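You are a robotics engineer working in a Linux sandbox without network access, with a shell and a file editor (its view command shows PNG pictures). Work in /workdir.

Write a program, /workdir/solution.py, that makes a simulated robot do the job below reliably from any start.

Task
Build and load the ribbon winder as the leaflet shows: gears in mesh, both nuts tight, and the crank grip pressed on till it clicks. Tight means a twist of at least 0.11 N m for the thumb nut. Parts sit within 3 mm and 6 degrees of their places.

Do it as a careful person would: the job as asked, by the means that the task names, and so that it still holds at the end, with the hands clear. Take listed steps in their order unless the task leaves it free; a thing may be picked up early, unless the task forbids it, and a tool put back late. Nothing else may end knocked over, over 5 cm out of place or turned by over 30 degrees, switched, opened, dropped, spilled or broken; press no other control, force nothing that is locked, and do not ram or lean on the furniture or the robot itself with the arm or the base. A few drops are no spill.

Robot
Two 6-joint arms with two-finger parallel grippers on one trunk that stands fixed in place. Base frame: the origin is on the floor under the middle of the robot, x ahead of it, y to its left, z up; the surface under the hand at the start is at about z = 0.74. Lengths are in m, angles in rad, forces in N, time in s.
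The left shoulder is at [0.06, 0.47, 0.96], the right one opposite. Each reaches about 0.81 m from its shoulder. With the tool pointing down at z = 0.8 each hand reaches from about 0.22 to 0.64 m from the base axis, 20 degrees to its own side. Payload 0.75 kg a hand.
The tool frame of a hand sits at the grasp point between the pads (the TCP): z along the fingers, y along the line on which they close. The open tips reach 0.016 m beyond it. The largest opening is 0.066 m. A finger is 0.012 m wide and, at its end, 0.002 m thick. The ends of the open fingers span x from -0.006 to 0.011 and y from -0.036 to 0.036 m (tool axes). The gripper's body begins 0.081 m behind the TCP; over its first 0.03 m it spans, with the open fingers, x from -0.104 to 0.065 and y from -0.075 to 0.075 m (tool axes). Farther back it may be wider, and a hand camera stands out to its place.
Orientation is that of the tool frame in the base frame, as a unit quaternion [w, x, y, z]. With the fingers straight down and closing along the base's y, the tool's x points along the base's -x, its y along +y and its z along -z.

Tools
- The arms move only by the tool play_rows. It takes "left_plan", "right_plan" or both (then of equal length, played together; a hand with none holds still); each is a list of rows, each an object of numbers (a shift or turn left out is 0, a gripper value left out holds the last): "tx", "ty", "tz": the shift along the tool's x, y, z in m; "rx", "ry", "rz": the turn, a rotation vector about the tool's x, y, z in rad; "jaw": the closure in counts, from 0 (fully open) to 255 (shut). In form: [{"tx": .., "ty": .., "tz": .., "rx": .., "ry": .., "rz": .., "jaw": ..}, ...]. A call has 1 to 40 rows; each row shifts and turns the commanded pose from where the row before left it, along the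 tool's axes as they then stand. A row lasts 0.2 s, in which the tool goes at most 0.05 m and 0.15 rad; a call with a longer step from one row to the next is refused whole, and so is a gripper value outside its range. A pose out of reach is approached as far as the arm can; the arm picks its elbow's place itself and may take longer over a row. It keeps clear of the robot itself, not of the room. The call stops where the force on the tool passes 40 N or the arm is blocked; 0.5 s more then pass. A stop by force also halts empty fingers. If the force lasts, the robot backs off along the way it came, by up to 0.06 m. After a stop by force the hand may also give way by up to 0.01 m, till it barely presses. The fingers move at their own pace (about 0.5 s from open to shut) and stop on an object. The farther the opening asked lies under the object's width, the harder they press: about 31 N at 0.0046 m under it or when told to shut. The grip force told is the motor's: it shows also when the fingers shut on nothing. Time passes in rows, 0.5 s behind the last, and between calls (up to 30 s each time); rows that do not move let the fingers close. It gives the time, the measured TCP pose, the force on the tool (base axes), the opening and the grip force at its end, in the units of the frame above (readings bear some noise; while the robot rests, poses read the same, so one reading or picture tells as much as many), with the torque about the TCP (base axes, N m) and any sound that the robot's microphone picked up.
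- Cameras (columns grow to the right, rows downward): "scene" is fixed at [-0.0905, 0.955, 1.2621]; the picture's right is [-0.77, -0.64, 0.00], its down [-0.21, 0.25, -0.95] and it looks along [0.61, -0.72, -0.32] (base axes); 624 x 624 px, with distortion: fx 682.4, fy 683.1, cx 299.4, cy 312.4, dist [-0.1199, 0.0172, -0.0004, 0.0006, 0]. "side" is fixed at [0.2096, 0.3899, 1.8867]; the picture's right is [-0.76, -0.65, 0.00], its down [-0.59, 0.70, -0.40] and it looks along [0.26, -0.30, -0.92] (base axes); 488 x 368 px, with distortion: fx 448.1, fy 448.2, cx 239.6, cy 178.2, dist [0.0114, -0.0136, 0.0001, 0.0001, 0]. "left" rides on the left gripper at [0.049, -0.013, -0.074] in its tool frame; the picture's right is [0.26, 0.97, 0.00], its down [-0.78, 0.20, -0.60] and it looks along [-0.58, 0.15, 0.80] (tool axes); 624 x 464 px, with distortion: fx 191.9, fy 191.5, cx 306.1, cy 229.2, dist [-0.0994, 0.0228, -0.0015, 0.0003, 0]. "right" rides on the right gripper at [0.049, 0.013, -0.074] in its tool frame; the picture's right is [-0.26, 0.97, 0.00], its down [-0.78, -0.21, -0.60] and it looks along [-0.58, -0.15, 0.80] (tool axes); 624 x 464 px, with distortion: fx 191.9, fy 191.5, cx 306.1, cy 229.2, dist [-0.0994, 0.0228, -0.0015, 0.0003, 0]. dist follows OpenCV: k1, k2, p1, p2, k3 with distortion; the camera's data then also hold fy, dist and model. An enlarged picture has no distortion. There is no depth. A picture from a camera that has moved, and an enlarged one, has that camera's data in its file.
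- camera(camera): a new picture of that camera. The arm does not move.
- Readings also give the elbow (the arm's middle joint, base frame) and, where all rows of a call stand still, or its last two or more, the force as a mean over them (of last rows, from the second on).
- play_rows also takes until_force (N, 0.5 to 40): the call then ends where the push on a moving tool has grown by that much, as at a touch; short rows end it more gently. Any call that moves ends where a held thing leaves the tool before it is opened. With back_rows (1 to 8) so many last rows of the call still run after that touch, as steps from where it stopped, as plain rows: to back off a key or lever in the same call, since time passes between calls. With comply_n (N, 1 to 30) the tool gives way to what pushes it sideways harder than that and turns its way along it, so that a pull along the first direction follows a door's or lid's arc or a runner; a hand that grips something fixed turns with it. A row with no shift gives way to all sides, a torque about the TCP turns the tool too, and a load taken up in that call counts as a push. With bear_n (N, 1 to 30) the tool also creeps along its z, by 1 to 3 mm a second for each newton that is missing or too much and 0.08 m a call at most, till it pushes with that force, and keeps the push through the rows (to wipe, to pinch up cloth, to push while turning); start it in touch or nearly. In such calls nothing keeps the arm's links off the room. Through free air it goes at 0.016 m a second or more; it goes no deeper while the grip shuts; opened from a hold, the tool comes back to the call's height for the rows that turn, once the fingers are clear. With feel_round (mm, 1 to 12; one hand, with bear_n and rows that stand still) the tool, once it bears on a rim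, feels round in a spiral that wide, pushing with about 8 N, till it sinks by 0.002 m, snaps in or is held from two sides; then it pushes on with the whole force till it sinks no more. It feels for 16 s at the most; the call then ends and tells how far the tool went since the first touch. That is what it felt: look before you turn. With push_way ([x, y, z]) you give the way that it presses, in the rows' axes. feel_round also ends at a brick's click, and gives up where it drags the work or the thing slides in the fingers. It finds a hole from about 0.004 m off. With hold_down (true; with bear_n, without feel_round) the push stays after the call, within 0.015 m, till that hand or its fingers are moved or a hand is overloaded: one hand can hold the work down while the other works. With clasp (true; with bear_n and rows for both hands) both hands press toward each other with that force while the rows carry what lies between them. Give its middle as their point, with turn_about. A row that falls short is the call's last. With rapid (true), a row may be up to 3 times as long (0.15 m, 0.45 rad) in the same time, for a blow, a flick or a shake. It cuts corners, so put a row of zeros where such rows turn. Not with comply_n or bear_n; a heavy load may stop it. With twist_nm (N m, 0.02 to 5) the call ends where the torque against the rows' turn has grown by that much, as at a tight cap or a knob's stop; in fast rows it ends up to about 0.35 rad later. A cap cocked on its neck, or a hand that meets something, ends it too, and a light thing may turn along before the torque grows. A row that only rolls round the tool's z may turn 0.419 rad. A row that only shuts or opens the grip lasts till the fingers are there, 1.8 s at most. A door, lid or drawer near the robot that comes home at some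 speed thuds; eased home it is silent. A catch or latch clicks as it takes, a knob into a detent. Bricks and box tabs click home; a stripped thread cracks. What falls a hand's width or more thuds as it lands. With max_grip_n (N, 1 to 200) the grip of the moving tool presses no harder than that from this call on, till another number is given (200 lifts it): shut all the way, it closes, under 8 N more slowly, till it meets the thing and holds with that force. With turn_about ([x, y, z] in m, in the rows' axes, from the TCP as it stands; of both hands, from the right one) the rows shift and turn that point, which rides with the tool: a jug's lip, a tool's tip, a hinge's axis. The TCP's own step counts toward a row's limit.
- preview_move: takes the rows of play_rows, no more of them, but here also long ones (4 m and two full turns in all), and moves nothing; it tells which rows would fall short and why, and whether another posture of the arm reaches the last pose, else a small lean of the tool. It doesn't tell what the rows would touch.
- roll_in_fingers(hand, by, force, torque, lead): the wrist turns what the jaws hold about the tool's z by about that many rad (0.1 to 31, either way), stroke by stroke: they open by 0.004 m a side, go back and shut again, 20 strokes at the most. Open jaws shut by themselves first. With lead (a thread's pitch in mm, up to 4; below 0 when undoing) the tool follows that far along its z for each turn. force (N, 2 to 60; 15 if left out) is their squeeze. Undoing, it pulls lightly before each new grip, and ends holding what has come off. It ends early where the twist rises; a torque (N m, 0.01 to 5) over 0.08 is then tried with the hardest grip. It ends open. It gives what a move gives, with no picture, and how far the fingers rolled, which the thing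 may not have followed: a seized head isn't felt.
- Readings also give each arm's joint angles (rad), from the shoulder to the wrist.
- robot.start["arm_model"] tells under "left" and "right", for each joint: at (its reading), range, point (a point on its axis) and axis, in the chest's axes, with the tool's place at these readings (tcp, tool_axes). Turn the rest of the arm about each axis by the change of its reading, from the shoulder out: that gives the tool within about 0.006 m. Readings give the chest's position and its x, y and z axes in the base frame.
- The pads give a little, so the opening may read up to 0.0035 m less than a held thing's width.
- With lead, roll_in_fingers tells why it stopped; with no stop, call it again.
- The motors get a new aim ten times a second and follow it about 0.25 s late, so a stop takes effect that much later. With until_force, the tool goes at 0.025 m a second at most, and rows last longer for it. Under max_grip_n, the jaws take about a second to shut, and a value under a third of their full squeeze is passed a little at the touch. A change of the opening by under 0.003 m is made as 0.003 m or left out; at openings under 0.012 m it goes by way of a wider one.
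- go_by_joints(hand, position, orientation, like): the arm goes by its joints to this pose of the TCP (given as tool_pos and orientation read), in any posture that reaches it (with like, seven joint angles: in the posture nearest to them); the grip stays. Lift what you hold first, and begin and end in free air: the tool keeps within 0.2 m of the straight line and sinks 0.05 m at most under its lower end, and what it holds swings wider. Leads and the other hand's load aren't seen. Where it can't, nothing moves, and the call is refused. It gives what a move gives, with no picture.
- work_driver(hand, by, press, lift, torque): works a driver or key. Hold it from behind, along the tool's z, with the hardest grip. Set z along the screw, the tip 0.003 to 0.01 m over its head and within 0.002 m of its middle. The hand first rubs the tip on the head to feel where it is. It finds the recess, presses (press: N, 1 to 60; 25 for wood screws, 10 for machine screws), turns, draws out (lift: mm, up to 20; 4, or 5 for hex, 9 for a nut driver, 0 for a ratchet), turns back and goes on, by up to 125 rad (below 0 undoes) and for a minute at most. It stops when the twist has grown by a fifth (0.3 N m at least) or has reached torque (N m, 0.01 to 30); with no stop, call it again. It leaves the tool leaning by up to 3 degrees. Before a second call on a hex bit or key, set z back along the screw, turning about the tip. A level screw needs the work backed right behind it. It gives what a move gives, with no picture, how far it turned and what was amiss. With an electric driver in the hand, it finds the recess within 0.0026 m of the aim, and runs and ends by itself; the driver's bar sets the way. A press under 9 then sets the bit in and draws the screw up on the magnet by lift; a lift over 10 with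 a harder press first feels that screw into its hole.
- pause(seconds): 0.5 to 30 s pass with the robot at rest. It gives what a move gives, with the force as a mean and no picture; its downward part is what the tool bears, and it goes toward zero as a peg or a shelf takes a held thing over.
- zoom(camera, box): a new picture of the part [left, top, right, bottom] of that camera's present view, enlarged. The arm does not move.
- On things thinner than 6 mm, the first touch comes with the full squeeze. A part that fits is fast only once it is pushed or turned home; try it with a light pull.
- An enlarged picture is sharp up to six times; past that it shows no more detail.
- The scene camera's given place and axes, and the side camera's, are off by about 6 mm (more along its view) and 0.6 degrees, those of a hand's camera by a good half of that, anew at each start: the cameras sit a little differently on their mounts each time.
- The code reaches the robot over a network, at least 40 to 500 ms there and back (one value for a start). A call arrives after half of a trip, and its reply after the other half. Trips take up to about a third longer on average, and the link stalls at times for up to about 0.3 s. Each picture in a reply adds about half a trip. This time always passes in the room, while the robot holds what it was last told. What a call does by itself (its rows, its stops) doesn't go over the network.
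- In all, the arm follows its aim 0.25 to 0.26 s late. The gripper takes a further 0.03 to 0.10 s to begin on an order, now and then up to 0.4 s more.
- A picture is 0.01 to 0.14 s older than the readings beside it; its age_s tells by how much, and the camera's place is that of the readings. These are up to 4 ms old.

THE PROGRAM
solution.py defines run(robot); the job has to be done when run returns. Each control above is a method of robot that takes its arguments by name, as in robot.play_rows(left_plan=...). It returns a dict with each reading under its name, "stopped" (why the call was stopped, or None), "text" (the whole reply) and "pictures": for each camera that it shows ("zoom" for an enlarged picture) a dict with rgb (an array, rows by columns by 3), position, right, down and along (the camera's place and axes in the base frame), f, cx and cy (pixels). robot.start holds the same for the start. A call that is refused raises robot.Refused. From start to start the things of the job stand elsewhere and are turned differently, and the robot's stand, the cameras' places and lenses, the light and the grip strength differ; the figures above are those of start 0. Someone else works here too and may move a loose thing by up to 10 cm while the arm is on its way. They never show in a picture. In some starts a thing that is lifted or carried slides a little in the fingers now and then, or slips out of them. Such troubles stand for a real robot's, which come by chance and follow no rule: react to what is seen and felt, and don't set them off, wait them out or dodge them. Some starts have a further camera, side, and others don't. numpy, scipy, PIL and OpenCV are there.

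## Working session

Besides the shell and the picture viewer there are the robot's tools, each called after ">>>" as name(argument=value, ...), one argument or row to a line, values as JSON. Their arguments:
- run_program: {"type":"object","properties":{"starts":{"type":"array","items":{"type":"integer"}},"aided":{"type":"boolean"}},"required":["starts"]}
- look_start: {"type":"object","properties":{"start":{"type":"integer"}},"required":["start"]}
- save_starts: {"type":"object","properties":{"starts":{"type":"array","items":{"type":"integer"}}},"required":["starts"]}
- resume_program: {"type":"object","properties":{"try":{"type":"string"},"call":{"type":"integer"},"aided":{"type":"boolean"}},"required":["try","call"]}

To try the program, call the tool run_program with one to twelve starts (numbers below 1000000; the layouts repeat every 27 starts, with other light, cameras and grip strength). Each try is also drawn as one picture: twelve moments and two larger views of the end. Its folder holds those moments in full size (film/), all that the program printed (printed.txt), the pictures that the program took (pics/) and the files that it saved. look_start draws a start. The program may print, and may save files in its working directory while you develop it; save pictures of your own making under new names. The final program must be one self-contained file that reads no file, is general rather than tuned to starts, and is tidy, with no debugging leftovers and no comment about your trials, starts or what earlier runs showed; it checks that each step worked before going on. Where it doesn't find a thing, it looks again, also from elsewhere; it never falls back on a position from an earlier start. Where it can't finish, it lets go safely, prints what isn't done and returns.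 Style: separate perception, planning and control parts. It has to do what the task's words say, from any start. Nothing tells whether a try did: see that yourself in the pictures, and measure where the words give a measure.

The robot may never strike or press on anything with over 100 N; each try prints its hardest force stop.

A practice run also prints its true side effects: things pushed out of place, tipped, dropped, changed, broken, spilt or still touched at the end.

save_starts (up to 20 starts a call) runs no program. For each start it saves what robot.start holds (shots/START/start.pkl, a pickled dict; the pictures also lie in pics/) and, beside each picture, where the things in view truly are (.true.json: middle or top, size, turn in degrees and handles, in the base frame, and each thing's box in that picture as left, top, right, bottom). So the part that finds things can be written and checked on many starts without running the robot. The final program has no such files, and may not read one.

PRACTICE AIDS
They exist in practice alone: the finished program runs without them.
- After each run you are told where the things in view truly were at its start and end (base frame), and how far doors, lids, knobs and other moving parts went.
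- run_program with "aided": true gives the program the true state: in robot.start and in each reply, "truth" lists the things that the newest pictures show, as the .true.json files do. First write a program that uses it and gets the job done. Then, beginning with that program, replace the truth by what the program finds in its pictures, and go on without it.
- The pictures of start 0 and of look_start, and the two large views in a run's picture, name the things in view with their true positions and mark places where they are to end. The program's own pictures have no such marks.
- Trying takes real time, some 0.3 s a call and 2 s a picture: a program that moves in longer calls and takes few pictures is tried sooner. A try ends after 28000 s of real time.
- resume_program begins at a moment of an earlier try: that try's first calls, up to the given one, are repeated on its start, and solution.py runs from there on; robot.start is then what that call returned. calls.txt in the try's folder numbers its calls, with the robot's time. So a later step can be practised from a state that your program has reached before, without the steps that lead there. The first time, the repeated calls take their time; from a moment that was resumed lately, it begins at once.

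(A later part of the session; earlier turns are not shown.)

```bash
cd /workdir; cat src/00_head.py src/20_shapes.py src/25_scene.py
```

```text
"""Builds and loads the ribbon winder.

The hand cameras calibrate the arms and find the parts. The base is pulled to where the hands reach it
from above, and the parts are fitted in the leaflet's order, each checked before the next.

The file has five parts: geometry and models, perception, planning, control and the job itself.
Lengths are in metres unless a table says millimetres; poses are 4 x 4 matrices in the base frame.
"""
import functools
import itertools
from dataclasses import dataclass

import cv2
import numpy as np
from scipy import ndimage, optimize
from scipy.spatial.transform import Rotation

MM = 0.001
DEG = np.pi / 180
UP = np.array([0.0, 0.0, 1.0])
BALL = np.vstack([np.eye(3), -np.eye(3), np.array(list(itertools.product((-1, 1), repeat=3))) / np.sqrt(3)])
SIDES = {"right": -1, "left": 1}


class Trouble(Exception):
    """A step that did not work out."""


# A picture with nothing usable in it may also end a fit with one of the numeric errors.
MISHAPS = (Trouble, ValueError, IndexError, cv2.error)


# ======================================================================================
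# Geometry
# ======================================================================================

def rot(vector):
    return cv2.Rodrigues(np.asarray(vector, float))[0]


def rotvec(matrix):
    return Rotation.from_matrix(matrix).as_rotvec()


def ry(angle):
    c, s = np.cos(angle), np.sin(angle)
    return np.array([[c, 0, s], [0, 1, 0], [-s, 0, c]])


def rz(angle):
    c, s = np.cos(angle), np.sin(angle)
    return np.array([[c, -s, 0], [s, c, 0], [0, 0, 1]])


def frame(axes=np.eye(3), origin=(0, 0, 0)):
    pose = np.eye(4)
    pose[:3, :3], pose[:3, 3] = axes, origin
    return pose


def shift(x, y, z):
    return frame(origin=(x, y, z))


def inv(pose):
    return frame(pose[:3, :3].T, -pose[:3, :3].T @ pose[:3, 3])


def apply(pose, points):
    return np.asarray(points) @ pose[:3, :3].T + pose[:3, 3]


def twisted(pose, twist):
    """The pose turned about its own origin by twist[:3] and moved by twist[3:], in base axes."""
    return frame(rot(twist[:3]) @ pose[:3, :3], pose[:3, 3] + twist[3:])


def twist_between(start, end):
    return np.r_[rotvec(end[:3, :3] @ start[:3, :3].T), end[:3, 3] - start[:3, 3]]


def raised(pose, height):
    return shift(0, 0, height) @ pose


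def swivelled(pose, point, angle):
    """The pose turned about an upright line through the point."""
    return shift(*point) @ frame(rz(angle)) @ shift(*-point) @ pose


def norm(vectors):
    return np.linalg.norm(vectors, axis=-1)


def unit(vectors):
    return vectors / (norm(vectors)[..., None] + 1e-12)


def ramp(values, low, high):
    return np.clip((values - low) / (high - low), 0, 1).astype(np.float32)


def bearing(vector):
    return np.arctan2(vector[1], vector[0])


def yaw_of(pose):
    return bearing(pose[:3, 0])


def lean_of(pose):
    return np.arccos(np.clip(pose[2, 2], -1, 1))


def turn_onto(start, end):
    """The least rotation that takes one unit vector to another."""
    axis = np.cross(start, end)
    if norm(axis) < 1e-9:
        axis = 1e-9 * np.cross(start, [0.6, 0.8, 0])
    return rot(axis / norm(axis) * np.arctan2(norm(axis), start @ end))


# ======================================================================================
# Models of the things
# ======================================================================================

FIELD_STEP, FIELD_RIM = 0.1 * MM, 0.03


class Shape:
    """A thing made of upright cylinders, with the edges that it shows. Given in millimetres.

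    solids: (radius, bottom, top, x, y); rims: (radius, height, x, y); paths: polylines.
    """

    def __init__(self, solids=(), rims=(), paths=(), step=1.5):
        self.solids = np.array([(*solid, 0, 0)[:5] for solid in solids], float).reshape(-1, 5) * MM
        self.step = step * MM
        points, tangents = [], []
        for radius, height, x, y in ((*rim, 0, 0)[:4] for rim in rims):
            ring = circle(int(np.clip(2 * np.pi * radius / step, 14, 56)))
            points.append((ring * radius + [x, y, height]) * MM)
            tangents.append(np.cross(UP, ring))
        for path in paths:
            for start, end in itertools.pairwise(np.array(path, float) * MM):
                line, along = self.segment(start, end)
                points.append(line)
                tangents.append(along)
        self.points, self.tangents = np.vstack(points), np.vstack(tangents)

    def skin(self):
        """Points all over the solids' surface."""
        rings = []
        for radius, bottom, top, x, y in self.solids:
            section = [(radius, z) for z in np.arange(bottom, top, 2 * MM)]
            section += [(r, z) for r in np.arange(radius, 0, -1.2 * MM) for z in (bottom, top)]
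            rings += [circle(int(r / MM * 5) + 3) * r + [x, y, z] for r, z in section]
        return np.vstack(rings)

    def joined(self, shape, pose):
        """This shape with another, upright one standing in it."""
        whole = Shape.__new__(Shape)
        solids = shape.solids.copy()
        solids[:, 1:3] += pose[2, 3]
        solids[:, 3:] = solids[:, 3:] @ pose[:2, :2].T + pose[:2, 3]
        whole.step, whole.solids = self.step, np.vstack([self.solids, solids])
        whole.points = np.vstack([self.points, apply(pose, shape.points)])
        whole.tangents = np.vstack([self.tangents, shape.tangents @ pose[:3, :3].T])
        return whole

    def segment(self, start, end):
        count = max(1, round(norm(end - start) / self.step))
        shares = (np.arange(count)[:, None] + 0.5) / count
        return start + (end - start) * shares, np.tile(unit(end - start), (count, 1))

    def outline(self, eye):
        """Pieces of the curved sides' outline as seen from the eye."""
        for radius, bottom, top, x, y in self.solids:
            toward = eye[:2] - (x, y)
            if top - bottom > 4 * MM and norm(toward) > 1.5 * radius:
                for angle in bearing(toward) + np.array([1, -1]) * np.arccos(radius / norm(toward)):
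                    foot = np.array([x + radius * np.cos(angle), y + radius * np.sin(angle), 0])
                    yield self.segment(foot + (bottom + MM) * UP, foot + (top - MM) * UP)

    def edges(self, eye):
        """Points and tangents of the edges that show from the eye, all in the shape's own frame."""
        pieces = [(self.points, self.tangents), *self.outline(eye)]
        points, tangents = (np.vstack(column) for column in zip(*pieces))
        shown = ~self.hides(points, eye, -0.15 * MM)
        return points[shown], tangents[shown]

    def hides(self, points, eye, margin):
        """Which of the points a solid, grown by the margin, hides from the eye."""
        radius, bottom, top = self.solids[:, :3].T
        way = (eye - points)[:, None]
        start = points[:, None, :2] - self.solids[:, 3:]
        a = np.sum(way[..., :2] ** 2, -1) + 1e-12
        b = np.sum(way[..., :2] * start, -1)
        root = np.sqrt(np.maximum(b * b - a * (np.sum(start ** 2, -1) - (radius + margin) ** 2), 0))
        levels = np.array([bottom - margin - points[:, 2:], top + margin - points[:, 2:]]) / (way[..., 2] + 1e-12)
        enter = np.maximum(np.maximum((-b - root) / a, levels.min(0)), 0)
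        leave = np.minimum(np.minimum((-b + root) / a, levels.max(0)), 1)
        return (enter < leave).any(1)


class Lathe(Shape):
    """A smoothly turned thing, given by (radius, height) along its profile."""

    def __init__(self, profile, rims):
        super().__init__([(min(a[0], b[0]), a[1], b[1]) for a, b in itertools.pairwise(profile)], rims)
        self.profile = np.array(profile) * MM

    def outline(self, eye):
        pieces = [self.segment(start, end) for start, end in itertools.pairwise(self.profile)]
        for corner, (before, after) in zip(self.profile[1:], itertools.pairwise(unit(np.diff(self.profile, axis=0)))):
            slopes = np.linspace(before, after, int((before[0] - after[0]).clip(0) / 0.06))
            pieces.append((np.tile(corner, (len(slopes), 1)), slopes))
        (radius, height), (widening, rise) = (np.vstack(column).T for column in zip(*pieces))
        cosine = (radius + widening / rise * (eye[2] - height)) / (norm(eye[:2]) + 1e-9)
        keep = abs(cosine) < 1
        for sign in (1, -1):
            angle = bearing(eye) + sign * np.arccos(np.clip(cosine, -1, 1))
            points = np.c_[radius * np.cos(angle), radius * np.sin(angle), height]
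            normals = np.c_[rise * np.cos(angle), rise * np.sin(angle), -widening]
            yield points[keep], unit(np.cross(normals, eye - points))[keep]

    def field(self):
        """The distance from the surface, below zero inside, on a grid of heights and radii round the thing."""
        radii, heights = np.meshgrid(*(np.arange(low + FIELD_STEP / 2, 0.08, FIELD_STEP) for low in (0, -FIELD_RIM)))
        inside = radii < np.interp(heights, self.profile[:, 1], self.profile[:, 0], 0, 0)
        cells = ndimage.distance_transform_edt(~inside) - ndimage.distance_transform_edt(inside)
        return (cells - 0.5 * np.sign(cells)) * FIELD_STEP

    def passing(self, eye, rays):
        """How far each ray from the eye passes beside the thing; below zero where it goes through."""
        half = self.profile[-1, 1] / 2
        depths = (rays @ (half * UP - eye))[:, None] + np.linspace(-half, half, 90)
        points = eye + rays[:, None] * depths[..., None]
        cells = np.array([points[..., 2] + FIELD_RIM, norm(points[..., :2])]) / FIELD_STEP - 0.5
        return ndimage.map_coordinates(self.field, cells, order=1, mode="nearest").min(1)


class Thinned:
    """A shape whose edges count once where they hide one another, as a rim seen edge-on does."""

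    def __init__(self, shape):
        self.shape = shape

    def edges(self, eye):
        points, tangents = self.shape.edges(eye)
        places = unit(points - eye) * norm(eye)
        crowd = (norm(places[:, None] - places) < 0.6 * self.shape.step).sum(1)
        keep = np.diff(np.floor(np.cumsum(1 / crowd)), prepend=0) > 0
        return points[keep], tangents[keep]


def circle(count):
    angles = np.linspace(0, 2 * np.pi, count, endpoint=False)
    return np.c_[np.cos(angles), np.sin(angles), 0 * angles]


def rectangle(length, width, height):
    return [(x * length / 2, y * width / 2, height) for x, y in ((-1, -1), (1, -1), (1, 1), (-1, 1), (-1, -1))]


BOARD_SIZE = (259.3, 229.3, 14)
PLATE_SIZE = (223.9, 98.9, 9.6)
BOARD = Shape(paths=[rectangle(*BOARD_SIZE)], step=10)
PLATE = Shape(paths=[rectangle(*PLATE_SIZE)], step=8)

# The base's x runs from the supply post to the crank's stud.
CRANK_X, IDLER_X, SPINDLE_X, SUPPLY_X = 72.4, 24.4, -6.1, -77.0
BASE = Shape(
    solids=[(7, 9.6, 13, x) for x in (CRANK_X, IDLER_X, SPINDLE_X)]
    + [(3, 13, 37.5, CRANK_X), (2.5, 37.5, 46.5, CRANK_X), (3, 13, 30, IDLER_X), (3, 13, 76.5, SPINDLE_X),
       (2.5, 76.5, 85, SPINDLE_X), (9, 9.6, 35, SUPPLY_X), (26, 35, 38, SUPPLY_X), (4.5, 38, 69, SUPPLY_X),
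       (2.5, 9.6, 69, -40.5, -38)],
    rims=[(7, 13, x) for x in (CRANK_X, IDLER_X, SPINDLE_X)] + [(26, 38, SUPPLY_X), (26, 35, SUPPLY_X)],
    paths=[rectangle(*PLATE_SIZE)], step=3.5)
PIN_X = 22.0
LARGE_GEAR = Shape(solids=[(32, 2, 6), (26.4, 0, 8), (11, 8, 23.9), (4.6, 8, 10, PIN_X), (3, 10, 22, PIN_X)],
                   rims=[(26.4, 8), (11, 8), (11, 23.9), (3.25, 24)])
HUB = Shape(solids=[(11, 8, 23.9)], rims=[(11, 23.9)])
PIN = Shape(solids=[(4.6, 8, 10), (3, 10, 22)], rims=[(4.6, 8), (4.6, 10), (3, 10), (3, 21), (2.2, 22)], step=1)
SMALL_GEAR = Shape(solids=[(19.6, 2, 6), (14.4, 0, 8), (8, 8, 17.9)], rims=[(14.4, 8), (8, 8), (8, 17.9), (3.25, 18)])
SPINDLE = Shape(solids=[(14.5, 2, 6), (7, 0, 22), (28.5, 22, 25), (4.95, 25, 63)],
                rims=[(28.5, 22), (28.5, 25), (4.95, 25), (4.95, 62.2), (3.25, 63)])
CORE = Shape(solids=[(20.3, 0, 25)], rims=[(20.3, 0), (20.3, 25), (6.1, 25)])
FLANGE = Shape(solids=[(28.6, 0, 3), (11, 3, 12)], rims=[(28.6, 0), (28.6, 3), (11, 3), (11, 12), (5.35, 12)])
ROLL = Shape(solids=[(28.5, 0, 25)], rims=[(28.5, 0.3), (28.5, 25), (6, 25)])
NUT = Shape(solids=[(7, 0, 4), (12.15, 4, 13)], rims=[(7, 0), (12.15, 4.2), (12.15, 12.9), (2.8, 13)])
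GRIP = Lathe(profile=[(6.5, 0), (6.5, 11), (6, 30), (7.5, 40), (7.5, 47.2), (7.1, 48.5), (6.3, 49.3),
                      (5, 49.8), (3, 49.9)], rims=[(6.5, 0), (6.5, 10.8)])


def squashed_core(gap, across):
    """The card core as fingers with that gap, closing along a line of its own frame, press it to an oval."""
    narrow = min(1, (gap / MM + 1.5) / 40.6)
    ring = np.vstack([circle(40), circle(1)]) * (1 + 0.4 * (1 - narrow), narrow, 0) @ rz(np.pi / 2 - bearing(across))
    rims = [ring * radius + height * UP for radius, height in ((20.3, 0), (20.3, 25), (6.1, 25))]
    return Shape([(20.2 * narrow, 0, 25)], paths=rims, step=3)


@dataclass(eq=False)
class Part:
    """A loose part of the kit and its place on the base. Sizes in millimetres."""
    name: str
    shape: Shape
    colour: str
    blob: tuple            # radius of its patch of colour, and the patch's height over the ground
    pinch: tuple           # width and height at which the fingers take it
    post: tuple            # the x of its post on the base, the post's top and the part's seat
    rights_from: int       # the lean, in degrees, from which it falls upright
    squeeze: float = FULL_SQUEEZE
    give: float = 7        # how much less than its width the fingers' gap may read
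    pose: np.ndarray = None
    mounted: bool = False
    missed_at: tuple = ()  # places where it was sought in vain
    misses: int = 0        # how often the fingers shut beside it

    @property
    def hue(self):
        return "plain" if self.colour in ("white", "black") else self.colour

    @property
    def middle(self):
        return UP * self.shape.solids[:, 2].max() / 2

    @property
    def rise(self):
        """How far its post reaches above its seat."""
        return (self.post[1] - self.post[2]) * MM

    @property
    def hover(self):
        """The height over its seat at which it is clear of its post and, for the grip, of the nut beside it."""
        return self.rise + (0.02 if self.shape is GRIP else 0.008)

    @property
    def centre(self):
        return apply(self.pose, self.middle)

    @property
    def radius(self):
        return norm(self.shape.skin - self.middle).max()

    def give_up_place(self):
        """Notes that the part is not to be had where it was thought to be."""
        self.missed_at, self.pose, self.mounted = (*self.missed_at, self.centre), None, False


def make_kit():
    """The parts in the leaflet's order."""
    return [Part("large gear", LARGE_GEAR, "white", (28, 9), (22, 17), (CRANK_X, 46.5, 13), 65),
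            Part("small gear", SMALL_GEAR, "yellow", (17, 9), (16, 14), (IDLER_X, 30, 13), 65),
            Part("geared spindle", SPINDLE, "black", (27, 24), (10, 32), (SPINDLE_X, 85, 13), 0),
            Part("empty core", CORE, "white", (19, 24), (40.6, 15), (SPINDLE_X, 85, 38), 50, squeeze=2, give=14),
            Part("top flange", FLANGE, "blue", (27, 4), (22, 9), (SPINDLE_X, 85, 63), 80),
            Part("spindle nut", NUT, "yellow", (11, 9), (24.5, 5.5), (SPINDLE_X, 85, 76.5), 50),
            Part("crank nut", NUT, "yellow", (11, 9), (24.5, 5.5), (CRANK_X, 46.5, 37.5), 50),
            Part("crank grip", GRIP, "red", (12, 8), (14, 36), (CRANK_X, 35, 23), 0),
            Part("supply roll", ROLL, "red", (28, 22), (57, 15), (SUPPLY_X, 69, 38), 50, squeeze=6)]

# ======================================================================================
# Model of the scene
# ======================================================================================

MAP_AREA = ((0.0, 0.92), (-0.8, 0.8))
SEARCH_AREA = ((0.17, 0.86), (-0.62, 0.58))
NEAR_EDGE = 0.19
MAP_STEP = 1.5 * MM
MAP_CORNER = np.array(MAP_AREA)[:, 0]


def ground_grid(height, step, area):
    xs, ys = (np.arange(low, high, step) for low, high in area)
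    return np.dstack([*np.meshgrid(xs, ys, indexing="ij"), np.full((len(xs), len(ys)), height)])


def disc(radius, step):
    return cv2.getStructuringElement(cv2.MORPH_ELLIPSE, (2 * round(radius / step) + 1,) * 2)


class Relief:
    """The height of what stands on the table, at each place."""

    def __init__(self, table):
        self.heights = np.full(np.int32(np.ptp(MAP_AREA, axis=1) / MAP_STEP), table, np.float32)

    def cells(self, points):
        cells = np.clip(np.rint((points[..., :2] - MAP_CORNER) / MAP_STEP), 0, np.array(self.heights.shape) - 1)
        return cells[..., 0].astype(int), cells[..., 1].astype(int)

    def add_slab(self, pose, size):
        corners = apply(pose, np.array(rectangle(*size)[:4]) * MM)
        cv2.fillConvexPoly(self.heights, np.int32(self.cells(corners))[::-1].T.copy(), float(corners[:, 2].mean()))

    def add_points(self, points):
        np.maximum.at(self.heights, self.cells(points), points[:, 2])

    def under(self, points):
        return self.heights[self.cells(points)]

    def resting(self, shape, pose):
        """The pose, let down or lifted till the shape rests on the relief."""
        points = apply(pose, shape.skin)
        return raised(pose, np.percentile(self.under(points) - points[:, 2], 99))


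class Scene:
    """What is known of the things on the table."""

    def __init__(self, boards, base):
        self.boards, self.base = boards, base
        self.table = boards[0][2, 3]
        self.parts = make_kit()

    def holds(self, points, beyond=0.135):
        """Which points lie in the kit's part of the table, at most so far beyond the boards' middles."""
        xs, ys = np.array([board[:2, 3] for board in self.boards]).T
        return ((points[..., 0] > NEAR_EDGE + 0.02) & (points[..., 0] < xs.max() + beyond)
                & (points[..., 1] > ys.min() - 0.27) & (points[..., 1] < ys.max() + 0.25))

    def bodies(self, without=()):
        """Shape and pose of the base and of each part whose place is known."""
        return [(BASE, self.base)] + [(part.shape, part.pose) for part in self.parts
                                      if part.pose is not None and part not in without]

    def slabs(self):
        return [(self.base, PLATE_SIZE)] + [(board, BOARD_SIZE) for board in self.boards]

    def over_slabs(self, points, ways):
        """How far inside a slab's rim each line from a point crosses the level of its top; below zero outside."""
        insides = []
        for pose, size in self.slabs():
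            start, along = apply(inv(pose), points), ways @ pose[:3, :3]
            crossings = start + along * (size[2] * MM - start[..., 2:]) / along[..., 2:]
            insides.append((np.array(size[:2]) * MM / 2 - abs(crossings[:, :2])).min(1))
        return np.max(insides, 0)

    def behind_slabs(self, points, eye):
        """Which of the points lie beside a slab and are hidden by it from the eye."""
        beside = (self.over_slabs(points, UP) < 0) & (points[:, 2] < self.table + BOARD_SIZE[2] * MM)
        return beside & (self.over_slabs(points, eye - points) > -1.5 * MM)

    def ground(self):
        relief = Relief(self.table)
        for slab in self.slabs():
            relief.add_slab(*slab)
        return relief

    def relief(self, without=()):
        relief = self.ground()
        for shape, pose in self.bodies(without):
            relief.add_points(apply(pose, shape.skin))
        return relief

    def seat(self, part):
        """The pose that the part is to have on the base."""
        x, _, height = np.array(part.post) * MM
        place = np.array([x, 0, height])
        if part.shape is GRIP:
            place += rz(yaw_of(inv(self.base) @ self.parts[0].pose)) @ (PIN_X * MM, 0, 0)
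        return self.base @ shift(*place)

    def height(self, part):
        """How high the part is over its seat."""
        return (inv(self.seat(part)) @ part.pose)[2, 3]

    def is_seated(self, part):
        return part.mounted and self.height(part) < 2.5 * MM and lean_of(part.pose) < 8 * DEG

    def tow_post(self):
        """The foot, in the base's frame, of a tall post that is still bare."""
        taken = any(part.mounted and part.shape is SPINDLE for part in self.parts)
        return np.array([SUPPLY_X if taken else SPINDLE_X, 0, 0]) * MM

    def move_base(self, pose):
        for part in self.parts:
            if part.mounted:
                part.pose = pose @ inv(self.base) @ part.pose
        self.base = pose
```

```bash
cd /workdir; cat src/40_fit.py
```

```text
# ======================================================================================
# Perception: poses of things
# ======================================================================================

def spread_of(turn=0.0, lean=0.0, side=0.0, height=0.0):
    """How far a pose may be off, in degrees and millimetres, as a twist in base axes."""
    return np.maximum([lean * DEG, lean * DEG, turn * DEG, side * MM, side * MM, height * MM], 1e-7)


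def pixels_per_metre(view, pose):
    return view.focal[0] / norm(pose[:3, 3] - view.eye)


def refine(views, shape, guess, spread, reaches, others=(), regions=None):
    """Fits a pose to the edges in the views, looking so many millimetres round the model each time."""
    pose = guess
    for reach in reaches:
        matrix = np.diag(spread ** -2.0)
        vector = matrix @ twist_between(pose, guess)
        for view, region in zip(views, regions or itertools.repeat(None)):
            pixels = max(1.5, reach * MM * pixels_per_metre(view, pose))
            matches = match_edges(view, shape, pose, pixels, others, region)
            own_matrix, own_vector = matches.normal_equations(max(0.6, pixels / 3))
            matrix, vector = matrix + own_matrix / 3, vector + own_vector / 3
        pose = twisted(pose, np.linalg.solve(matrix, vector))
    return pose


def edge_count(views, shape, pose, others=()):
    """How many of the model's edge points lie on edges, and how many should."""
    found = shown = 0
    for view in views:
        pixels = max(0.6, 0.25 * MM * pixels_per_metre(view, pose))
        matches = match_edges(view, shape, pose, 3 * pixels, others)
        found, shown = found + matches.support(pixels), shown + len(matches.misses)
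    return found, shown


def slide(views, shape, pose, radius, others=(), step=MM):
    """The pose moved over the table to where the most edges agree with it, and that agreement."""
    offsets = ground_grid(0, step, ((-radius, radius + step / 2),) * 2).reshape(-1, 3)
    merit = np.zeros(len(offsets))
    for view in views:
        points, _, normals = shown_edges(view, shape, pose, others)
        if len(points):
            pixels = view.project(points + offsets[:, None])
            across = sum(view.sample(pixels, gradient) * normal[:, None]
                         for gradient, normal in zip(view.gradients, normals.T))
            merit += (np.minimum(norm(across) / 3, 1) - 0.35).sum(1)
    return shift(*offsets[merit.argmax()]) @ pose, merit.max()


def colour_spots(views, scene, part, count):
    """The likeliest places of a part's colour that no known thing accounts for, each with its strength.

    Beyond the boards only places amid bare ground count, so that the leaflet's drawings do not.
    """
    step, (radius, height) = 0.003, np.array(part.blob) * MM
    grid = ground_grid(0, step, SEARCH_AREA)
    grid[..., 2] = scene.ground().under(grid) + height
    total, wood, weights = np.zeros((3,) + grid.shape[:2], np.float32)
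    for view in views:
        pixels, distance = view.project(grid), norm(grid - view.eye)
        weight = view.clear(pixels, distance) * view.sample(pixels, view.uncovered(scene.bodies([part])))
        weight = weight * (view.eye[2] - grid[..., 2]).clip(0) ** 2 / distance ** 4
        total += weight * view.sample(pixels, view.paint(part.colour))
        wood += weight * view.sample(pixels, view.paint("wood"))
        weights += weight
    seen = np.float32(weights > 0.5)
    mean = seen * total / (weights + 1e-9)
    inner, outer = (disc(size, step).astype(np.float32) for size in (radius, 0.006))
    around = cv2.filter2D(mean, -1, outer) / (cv2.filter2D(seen, -1, outer) + 1e-3)
    around[cv2.filter2D(seen, -1, outer) < 3] = np.nan
    ring = np.rint(circle(12)[:, :2] * (radius + 0.012) / step).astype(int)
    level = np.sort(np.nan_to_num([np.roll(around, cell, (0, 1)) for cell in ring], nan=-9), 0)[-4]
    cover = cv2.filter2D(seen, -1, inner)
    strength = (cv2.filter2D(mean, -1, inner) - level * cover) / inner.sum()
    strength *= (level > -9) & (cover > 0.5 * inner.sum())
    bare = np.maximum(wood / (weights + 1e-9), grid[..., 2] > scene.table + height + 0.012)
    amid_bare = np.mean([np.roll(bare, cell, (0, 1)) for cell in np.vstack([ring, ring * 3 // 2])], 0) > 0.75
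    strength *= scene.holds(grid) | scene.holds(grid, 0.22) & amid_bare
    for place in part.missed_at:
        strength[norm(grid[..., :2] - place[:2]) < radius + 0.01] *= 0.6
    spots = []
    for _ in range(count):
        best = np.unravel_index(strength.argmax(), strength.shape)
        spots.append((grid[best], strength[best]))
        strength[norm(grid[..., :2] - grid[best][:2]) < 1.5 * radius + 0.005] = 0
    return spots


def nearest_views(views, point, count):
    shown = [view for view in views if view.sees(point[None])[0]]
    return sorted(shown, key=lambda view: norm(point - view.eye) / view.focal[0])[:count]


def attitudes(leans, spacing):
    """Turns of a part that lean its axis by each of the angles to all sides; all in degrees."""
    return [rz(yaw) @ ry(lean * DEG) for lean in leans
            for yaw in np.linspace(0, 2 * np.pi, max(1, round(360 * np.sin(lean * DEG) / spacing)), endpoint=False)]


def turned_to_pin(views, gear, others=()):
    """The large gear's pose, turned about its axis till the pin's edges agree with those on the gear's smooth face."""
    merits = []
    turns = [gear @ frame(rz(angle)) for angle in np.arange(0, 360, 2) * DEG]
    for pose in turns:
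        merits.append(0)
        for view in views:
            points, pixels, normals = shown_edges(view, PIN, pose @ shift(PIN_X * MM, 0, 0), [(HUB, gear), *others])
            local, eye = apply(inv(gear), points), apply(inv(gear), view.eye)
            behind = norm((local + (local - eye) * (local[:, 2:] - 8 * MM) / (eye[2] - local[:, 2:]))[:, :2])
            on_face = behind < 25.5 * MM
            if on_face.any():
                across = sum(view.sample(pixels[on_face], gradient) * normal[:, None]
                             for gradient, normal in zip(view.gradients, normals[on_face].T))
                merits[-1] += (np.minimum(norm(across) / 1.5, 1) - 0.45).sum()
    return turns[np.argmax(merits)]


class Patch:
    """The largest reddish patch that a view shows within a radius of a point, the other parts left out."""

    def __init__(self, view, scene, part, point, radius):
        self.view, self.scene, self.rays = view, scene, np.zeros((0, 3))
        others = [body for body in scene.bodies([part]) if body[0] is not BASE]
        self.tolerance = max(0.25 * MM, 0.6 / pixels_per_metre(view, shift(*point)))
        pixels = np.dstack(np.meshgrid(*(np.arange(0.0, size) for size in view.size)))
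        free = np.float32(view.uncovered(others) * view.clear(pixels, 1))
        labels = np.float32(cv2.connectedComponents(np.uint8(view.paint("reddish") * free > 0.5))[1])
        ball = point + radius * np.vstack([BALL * share for share in np.linspace(0, 1, 9)])
        near = np.int32(view.sample(view.project(ball), labels, cv2.INTER_NEAREST))
        if near.any():
            patch = np.uint8(labels == np.bincount(near[near > 0]).argmax())
            border = max(cv2.findContours(patch, cv2.RETR_EXTERNAL, cv2.CHAIN_APPROX_NONE)[0], key=len)[:, 0]
            self.room = cv2.fillPoly(1 - free, [border], 1)
            outward = unit((np.roll(border, -2, 0) - np.roll(border, 2, 0)) @ [[0, 1], [-1, 0]])
            edge = (border + outward * view.focal[0] / 900)[view.sample(border + 3 * outward, free) > 0.9]
            if len(edge) > 10:
                self.rays = view.rays(edge[::len(edge) // 70 + 1]) @ view.pose[:3, :3].T
        self.cut_off = abs(scene.over_slabs(view.eye, self.rays)) < 2.5 * MM

    def misses(self, shape, pose):
        """How far the patch's outline lies from the shape's, in tolerances. The shape may go on behind a slab."""
        misses = shape.passing(apply(inv(pose), self.view.eye), self.rays @ pose[:3, :3]) / self.tolerance
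        return np.where(self.cut_off, misses.clip(0), misses)

    def agreement(self, shape, pose):
        """From 0 to 1, how well the shape fills the patch and stays inside it."""
        skin = apply(pose, shape.skin)
        shown = self.view.sample(self.view.project(skin), self.room)
        inside = np.maximum(shown, self.scene.behind_slabs(skin, self.view.eye)).mean()
        return np.exp(-0.5 * self.misses(shape, pose) ** 2).mean() * inside


def fit_silhouette(view, scene, part, centre, radius):
    """The resting pose in which a turned part's silhouette is its patch of colour, and how well they agree."""
    ground, shape, centred = scene.relief([part]), part.shape, shift(*-part.middle)
    patch = Patch(view, scene, part, centre, radius)
    if not len(patch.rays):
        return shift(*centre), 0
    skin = shape.skin[::5]
    halves = skin[:, 2] < part.middle[2], skin[:, 2] >= part.middle[2]

    def errors(twist, start, weights):
        pose = twisted(start, twist) @ centred
        points = apply(pose, skin)
        first, second = ((points[half, 2] - ground.under(points[half])).min() / MM for half in halves)
        unpropped = (first - second) * (abs(pose[2, 2]) < 0.85)
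        return np.r_[patch.misses(shape, pose), np.repeat([min(first, second), unpropped], weights)]

    def solved(start):
        twist = np.zeros(6)
        for loss, scale, weights in (("soft_l1", 3, 2), ("cauchy", 1.5, (4, 20))):
            twist = optimize.least_squares(errors, twist, args=(start, weights), loss=loss, f_scale=scale,
                                           x_scale=spread_of(1, 1, 0.4, 0.4), max_nfev=12).x
        return twisted(start, twist)

    def merit(middle):
        return patch.agreement(shape, middle @ centred)

    sight, flip = patch.rays.mean(0), frame(ry(np.pi))
    middles = [view.eye + sight * (scene.table + height * MM - view.eye[2]) / sight[2] for height in (7, 14, 21, 28)]
    starts = [frame(turn, middle) for turn in attitudes((0, 65, 89, 115), 30) for middle in middles]
    starts = sorted(starts, key=lambda start: np.minimum(abs(errors(np.zeros(6), start, 1)), 12).sum())[:3]
    best = max((solved(start @ turn) for start in starts for turn in (np.eye(4), flip)), key=merit)
    best = max(best, solved(best @ flip), key=merit)
    return best @ centred, merit(best)


def colour_fill(view, part, pose, paint):
    """Up to 1, how much of the part's colour the view has where the part would be."""
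    points = apply(pose, part.shape.skin[::3])
    shown = view.sees(points)
    return view.sample(view.project(points[shown]), paint).mean() if shown.any() else 1.0


def fit_edges(views, scene, part, centre, radius, turns, loose=False):
    """The best resting pose of the part near the centre, and the share of its edges that are seen.

    A loose fit lets the part lean freely, also on other things.
    """
    ground, shape = (scene.relief([part]), Thinned(part.shape)) if loose else (scene.ground(), part.shape)
    others = [body for body in scene.bodies([part]) if norm(body[1][:3, 3] - centre) < 0.2]
    guesses = [ground.resting(part.shape, frame(turn, centre - turn @ part.middle)) for turn in turns]
    if loose:
        sight = (centre - views[0].eye) / (centre - views[0].eye)[2] - UP
        guesses = [shift(*sight * (apply(guess, part.middle) - centre)[2]) @ guess for guess in guesses]
    slid = sorted((slide(views, shape, guess, radius, others, max(MM, radius / 6)) for guess in guesses),
                  key=lambda result: -result[1])
    fits, paint = [], views[0].paint(part.hue)
    for pose, _ in slid[:12]:
        if loose:
            for spread, reach in ((spread_of(15, 15, 8, 8), 4), (spread_of(5, 5, 4, 4), 2)):
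                pose = refine(views, shape, pose, spread, np.geomspace(reach, 0.45, 7), others)
        else:
            pose = refine(views, shape, ground.resting(part.shape, pose), spread_of(10, 0.3, 4, 1),
                          np.geomspace(2.5, 0.45, 6), others)
        found, shown = edge_count(views, shape, pose, others)
        if loose or part.hue == "plain":
            found *= ramp(colour_fill(views[0], part, pose, paint), 0.1, 0.55)
        fits.append((found - 0.35 * shown, found / (shown + 10), pose))
    _, share, pose = max(fits, key=lambda fit: fit[0])
    return turned_to_pin(views, pose, others) if part.shape is LARGE_GEAR else pose, share


def fit_part(views, scene, part, centre, radius, enough):
    """The part's pose near the centre and how well it fits; leaning poses are tried if flat ones fit poorly."""
    if part.shape is GRIP:
        pose, share = fit_silhouette(views[0], scene, part, centre, radius + 0.005)
        if lean_of(pose) < 20 * DEG and share > 0:
            return fit_edges(views, scene, part, apply(pose, part.middle), 4 * MM, [np.eye(3)])
        return pose, share
    pose, share = fit_edges(views, scene, part, centre, radius, attitudes([0, 180] if part.shape is NUT else [0], 1))
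    upright, flipped = (0, 25, 50, 70, 90), (110, 130, 155, 180)
    groups = {NUT: [upright, flipped], CORE: [upright], ROLL: [upright]}.get(part.shape, [upright + flipped])
    for leans in groups if share < enough else ():
        fits, middle = [], centre
        for _ in range(2):
            fits.append(fit_edges(views, scene, part, middle, 1.3 * radius, attitudes(leans, 28), loose=True))
            middle = apply(fits[-1][0], part.middle)
        other, better = max(fits, key=lambda fit: fit[1])
        if better > share + 0.06:
            pose, share = other, better
    return pose, share


def find_part(views, scene, part):
    """Searches the views for a part; gives its rough pose, or None."""
    best = (0.55, None)
    for enough in (0, 0.55):
        for spot, strength in colour_spots(views, scene, part, 4 if enough == 0 else 2):
            near = nearest_views(views, spot, 3)
            if near and strength > 0.04:
                pose, share = fit_part(near, scene, part, spot, 0.008, enough)
                best = max(best, (min(strength, 0.35) + share, pose), key=lambda found: found[0])
                if share > 0.55:
                    return best[1]
        if best[1] is not None:
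            break
    return best[1]


def read_scene(views, boards, plate):
    """The scene with the base turned the right way and with each part that the views show."""
    turned = (plate @ frame(rz(yaw)) for yaw in (0, np.pi))
    scene = Scene(boards, max(turned, key=lambda pose: edge_count(views, BASE, pose)[0]))
    for part in sorted(scene.parts, key=lambda part: -part.blob[0]):
        part.pose = find_part(views, scene, part)
    return scene


def examine(views, scene, part):
    """The part's exact pose from close pictures of its supposed place; None if it isn't there."""
    if part.mounted:
        pose, share = fit_on_post(views[0], scene, part)
        return pose if share > 0.35 else None
    pose, share = fit_part(views, scene, part, part.centre, 0.009, 0.6)
    note("examine", part.name, round(share, 2), pose)
    return pose if share > 0.42 else None


def fit_boards(view, scene, part):
    """The boards' poses, made to agree with what a close picture of a part shows of their rims."""
    return [refine([view], BOARD, board, spread_of(1, 0, 2, 0), np.geomspace(5, 0.6, 5), scene.bodies([part]),
                   [surface_regions(view)[BOARD]]) for board in scene.boards]


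def fit_held(view, part, held):
    """The pose of a held part in the tool's frame, and the share of its edges that are seen."""
    shape = squashed_core(view.gap, held[1]) if part.shape is CORE else part.shape

    def fitted(guess, reach):
        spread = spread_of(1, 1.5 * reach, reach, 0.7 * reach)
        pose = refine([view], shape, view.tool @ guess, spread, np.geomspace(reach, 0.4, 7))
        found, shown = edge_count([view], shape, pose)
        return inv(view.tool) @ pose, found / (shown + 10)

    first = fitted(held, 1.5)
    if first[1] > 0.55:
        return first
    down, pivot = -UP @ view.tool[:3, :3], shift(*PINCH)
    slid = [shift(*(down * drop * MM)) @ pivot @ frame(ry(turn * DEG)) @ inv(pivot) @ held
            for drop in (-3, 0, 3, 6, 10, 14) for turn in (0, -12, 12, -25, 25)]
    best = max((fitted(guess, 3) for guess in slid), key=lambda fit: fit[1])
    return best if best[1] > first[1] + 0.05 else first


def fit_on_post(view, scene, part):
    """The pose of a part somewhere on its post, straight or cocked, and the share of its edges that are seen."""
    seat, others = scene.seat(part), [body for body in scene.bodies([part]) if body[0] is not BASE]

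    def fitted(guess, spread, reach):
        pose = refine([view], part.shape, guess, spread, np.geomspace(reach, 0.4, 6), others)
        found, shown = edge_count([view], part.shape, pose, others)
        return pose, found / (shown + 10) * (colour_fill(view, part, pose, view.paint(part.hue)) > 0.04)

    def likeliest(poses, play, step):
        slid = sorted((slide([view], part.shape, pose, play, others, step) for pose in poses), key=lambda fit: -fit[1])
        return [pose for pose, _ in slid]

    straight = [raised(seat, height) for height in np.arange(-2 * MM, part.rise + 2 * MM, MM)]
    pose, share = fitted(likeliest(straight, 0.4 * MM, 0.4 * MM)[0], spread_of(0, 1, 0.1, 2), 1.2)
    if share < 0.38 and part.shape in (CORE, FLANGE, ROLL):
        cocked = [pose @ frame(turn) for pose in straight[-20::2] for turn in attitudes((0, 10, 20), 12)]
        fits = [fitted(guess, spread_of(0, 6, 2, 2), 2.5) for guess in likeliest(cocked, 3 * MM, MM)[:5]]
        pose, share = max((fit for fit in fits if fit[1] > 0.45), key=lambda fit: fit[1], default=(pose, share))
    return turned_to_pin([view], pose) if part.shape is LARGE_GEAR else pose, share


def fit_nut(view, scene, nut):
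    """The pose of a nut on its stud, which may have been pushed aside, and the share of its edges that are seen."""
    others, fits = [body for body in scene.bodies([nut]) if body[0] is not BASE], []
    for height in (-3 * MM, 0, 3 * MM):
        guess, _ = slide([view], NUT, raised(nut.pose, height), 0.012, others)
        pose = refine([view], NUT, guess, spread_of(0, 0.5, 3, 3), np.geomspace(2, 0.4, 7), others)
        found, shown = edge_count([view], NUT, pose, others)
        fits.append((pose, found / (shown + 10)))
    return max(fits, key=lambda fit: fit[1])


def fit_pin(views, scene, gear):
    """The pose of the mounted large gear, turned exactly as its pin shows."""
    others = [body for body in scene.bodies([gear]) if body[0] is not BASE]
    return turned_to_pin(views, gear.pose, others)


def fit_base(views, scene, guess):
    """The base's pose near a guess, and the share of its edges that are seen."""
    shape, others = BASE, []
    for part in scene.parts:
        if part.mounted and part.shape in (LARGE_GEAR, SMALL_GEAR, SPINDLE, FLANGE):
            shape = shape.joined(part.shape, inv(scene.base) @ part.pose)
        elif part.pose is not None and norm(part.centre - guess[:3, 3]) < 0.3:
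            others.append((part.shape, guess @ inv(scene.base) @ part.pose if part.mounted else part.pose))
    fits = []
    for start in (guess, slide(views, shape, guess, 0.008, others)[0]):
        pose = refine(views, shape, start, spread_of(1.5, 0.3, 2.5, 1.5), np.geomspace(2.5, 0.4, 8), others)
        found, shown = edge_count(views, shape, pose, others)
        fits.append((pose, found / (shown + 10)))
    return max(fits, key=lambda fit: fit[1])


def find_base(views, scene):
    """Like fit_base, for a base that may have been moved or turned a good way."""
    regions = [surface_regions(view) for view in views]
    level = frame(rz(yaw_of(scene.base)), (*scene.base[:2, 3], scene.table))
    guesses = [level @ frame(rz(turn * DEG)) for turn in (0, -20, 20, -40, 40)]
    anywhere = guess_slab(views, regions, PLATE, PLATE_SIZE, np.arange(0, 180, 6) * DEG)
    anywhere[2, 3] = scene.table
    fits = []
    for guess in guesses + [anywhere, anywhere @ frame(rz(np.pi))]:
        guess = refine(views, PLATE, guess, spread_of(20, 0, 30, 0), np.geomspace(25, 1.5, 9),
                       regions=[region[PLATE] for region in regions])
        fits.append(fit_base(views, scene, guess))
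    return max(fits, key=lambda fit: fit[1])
```

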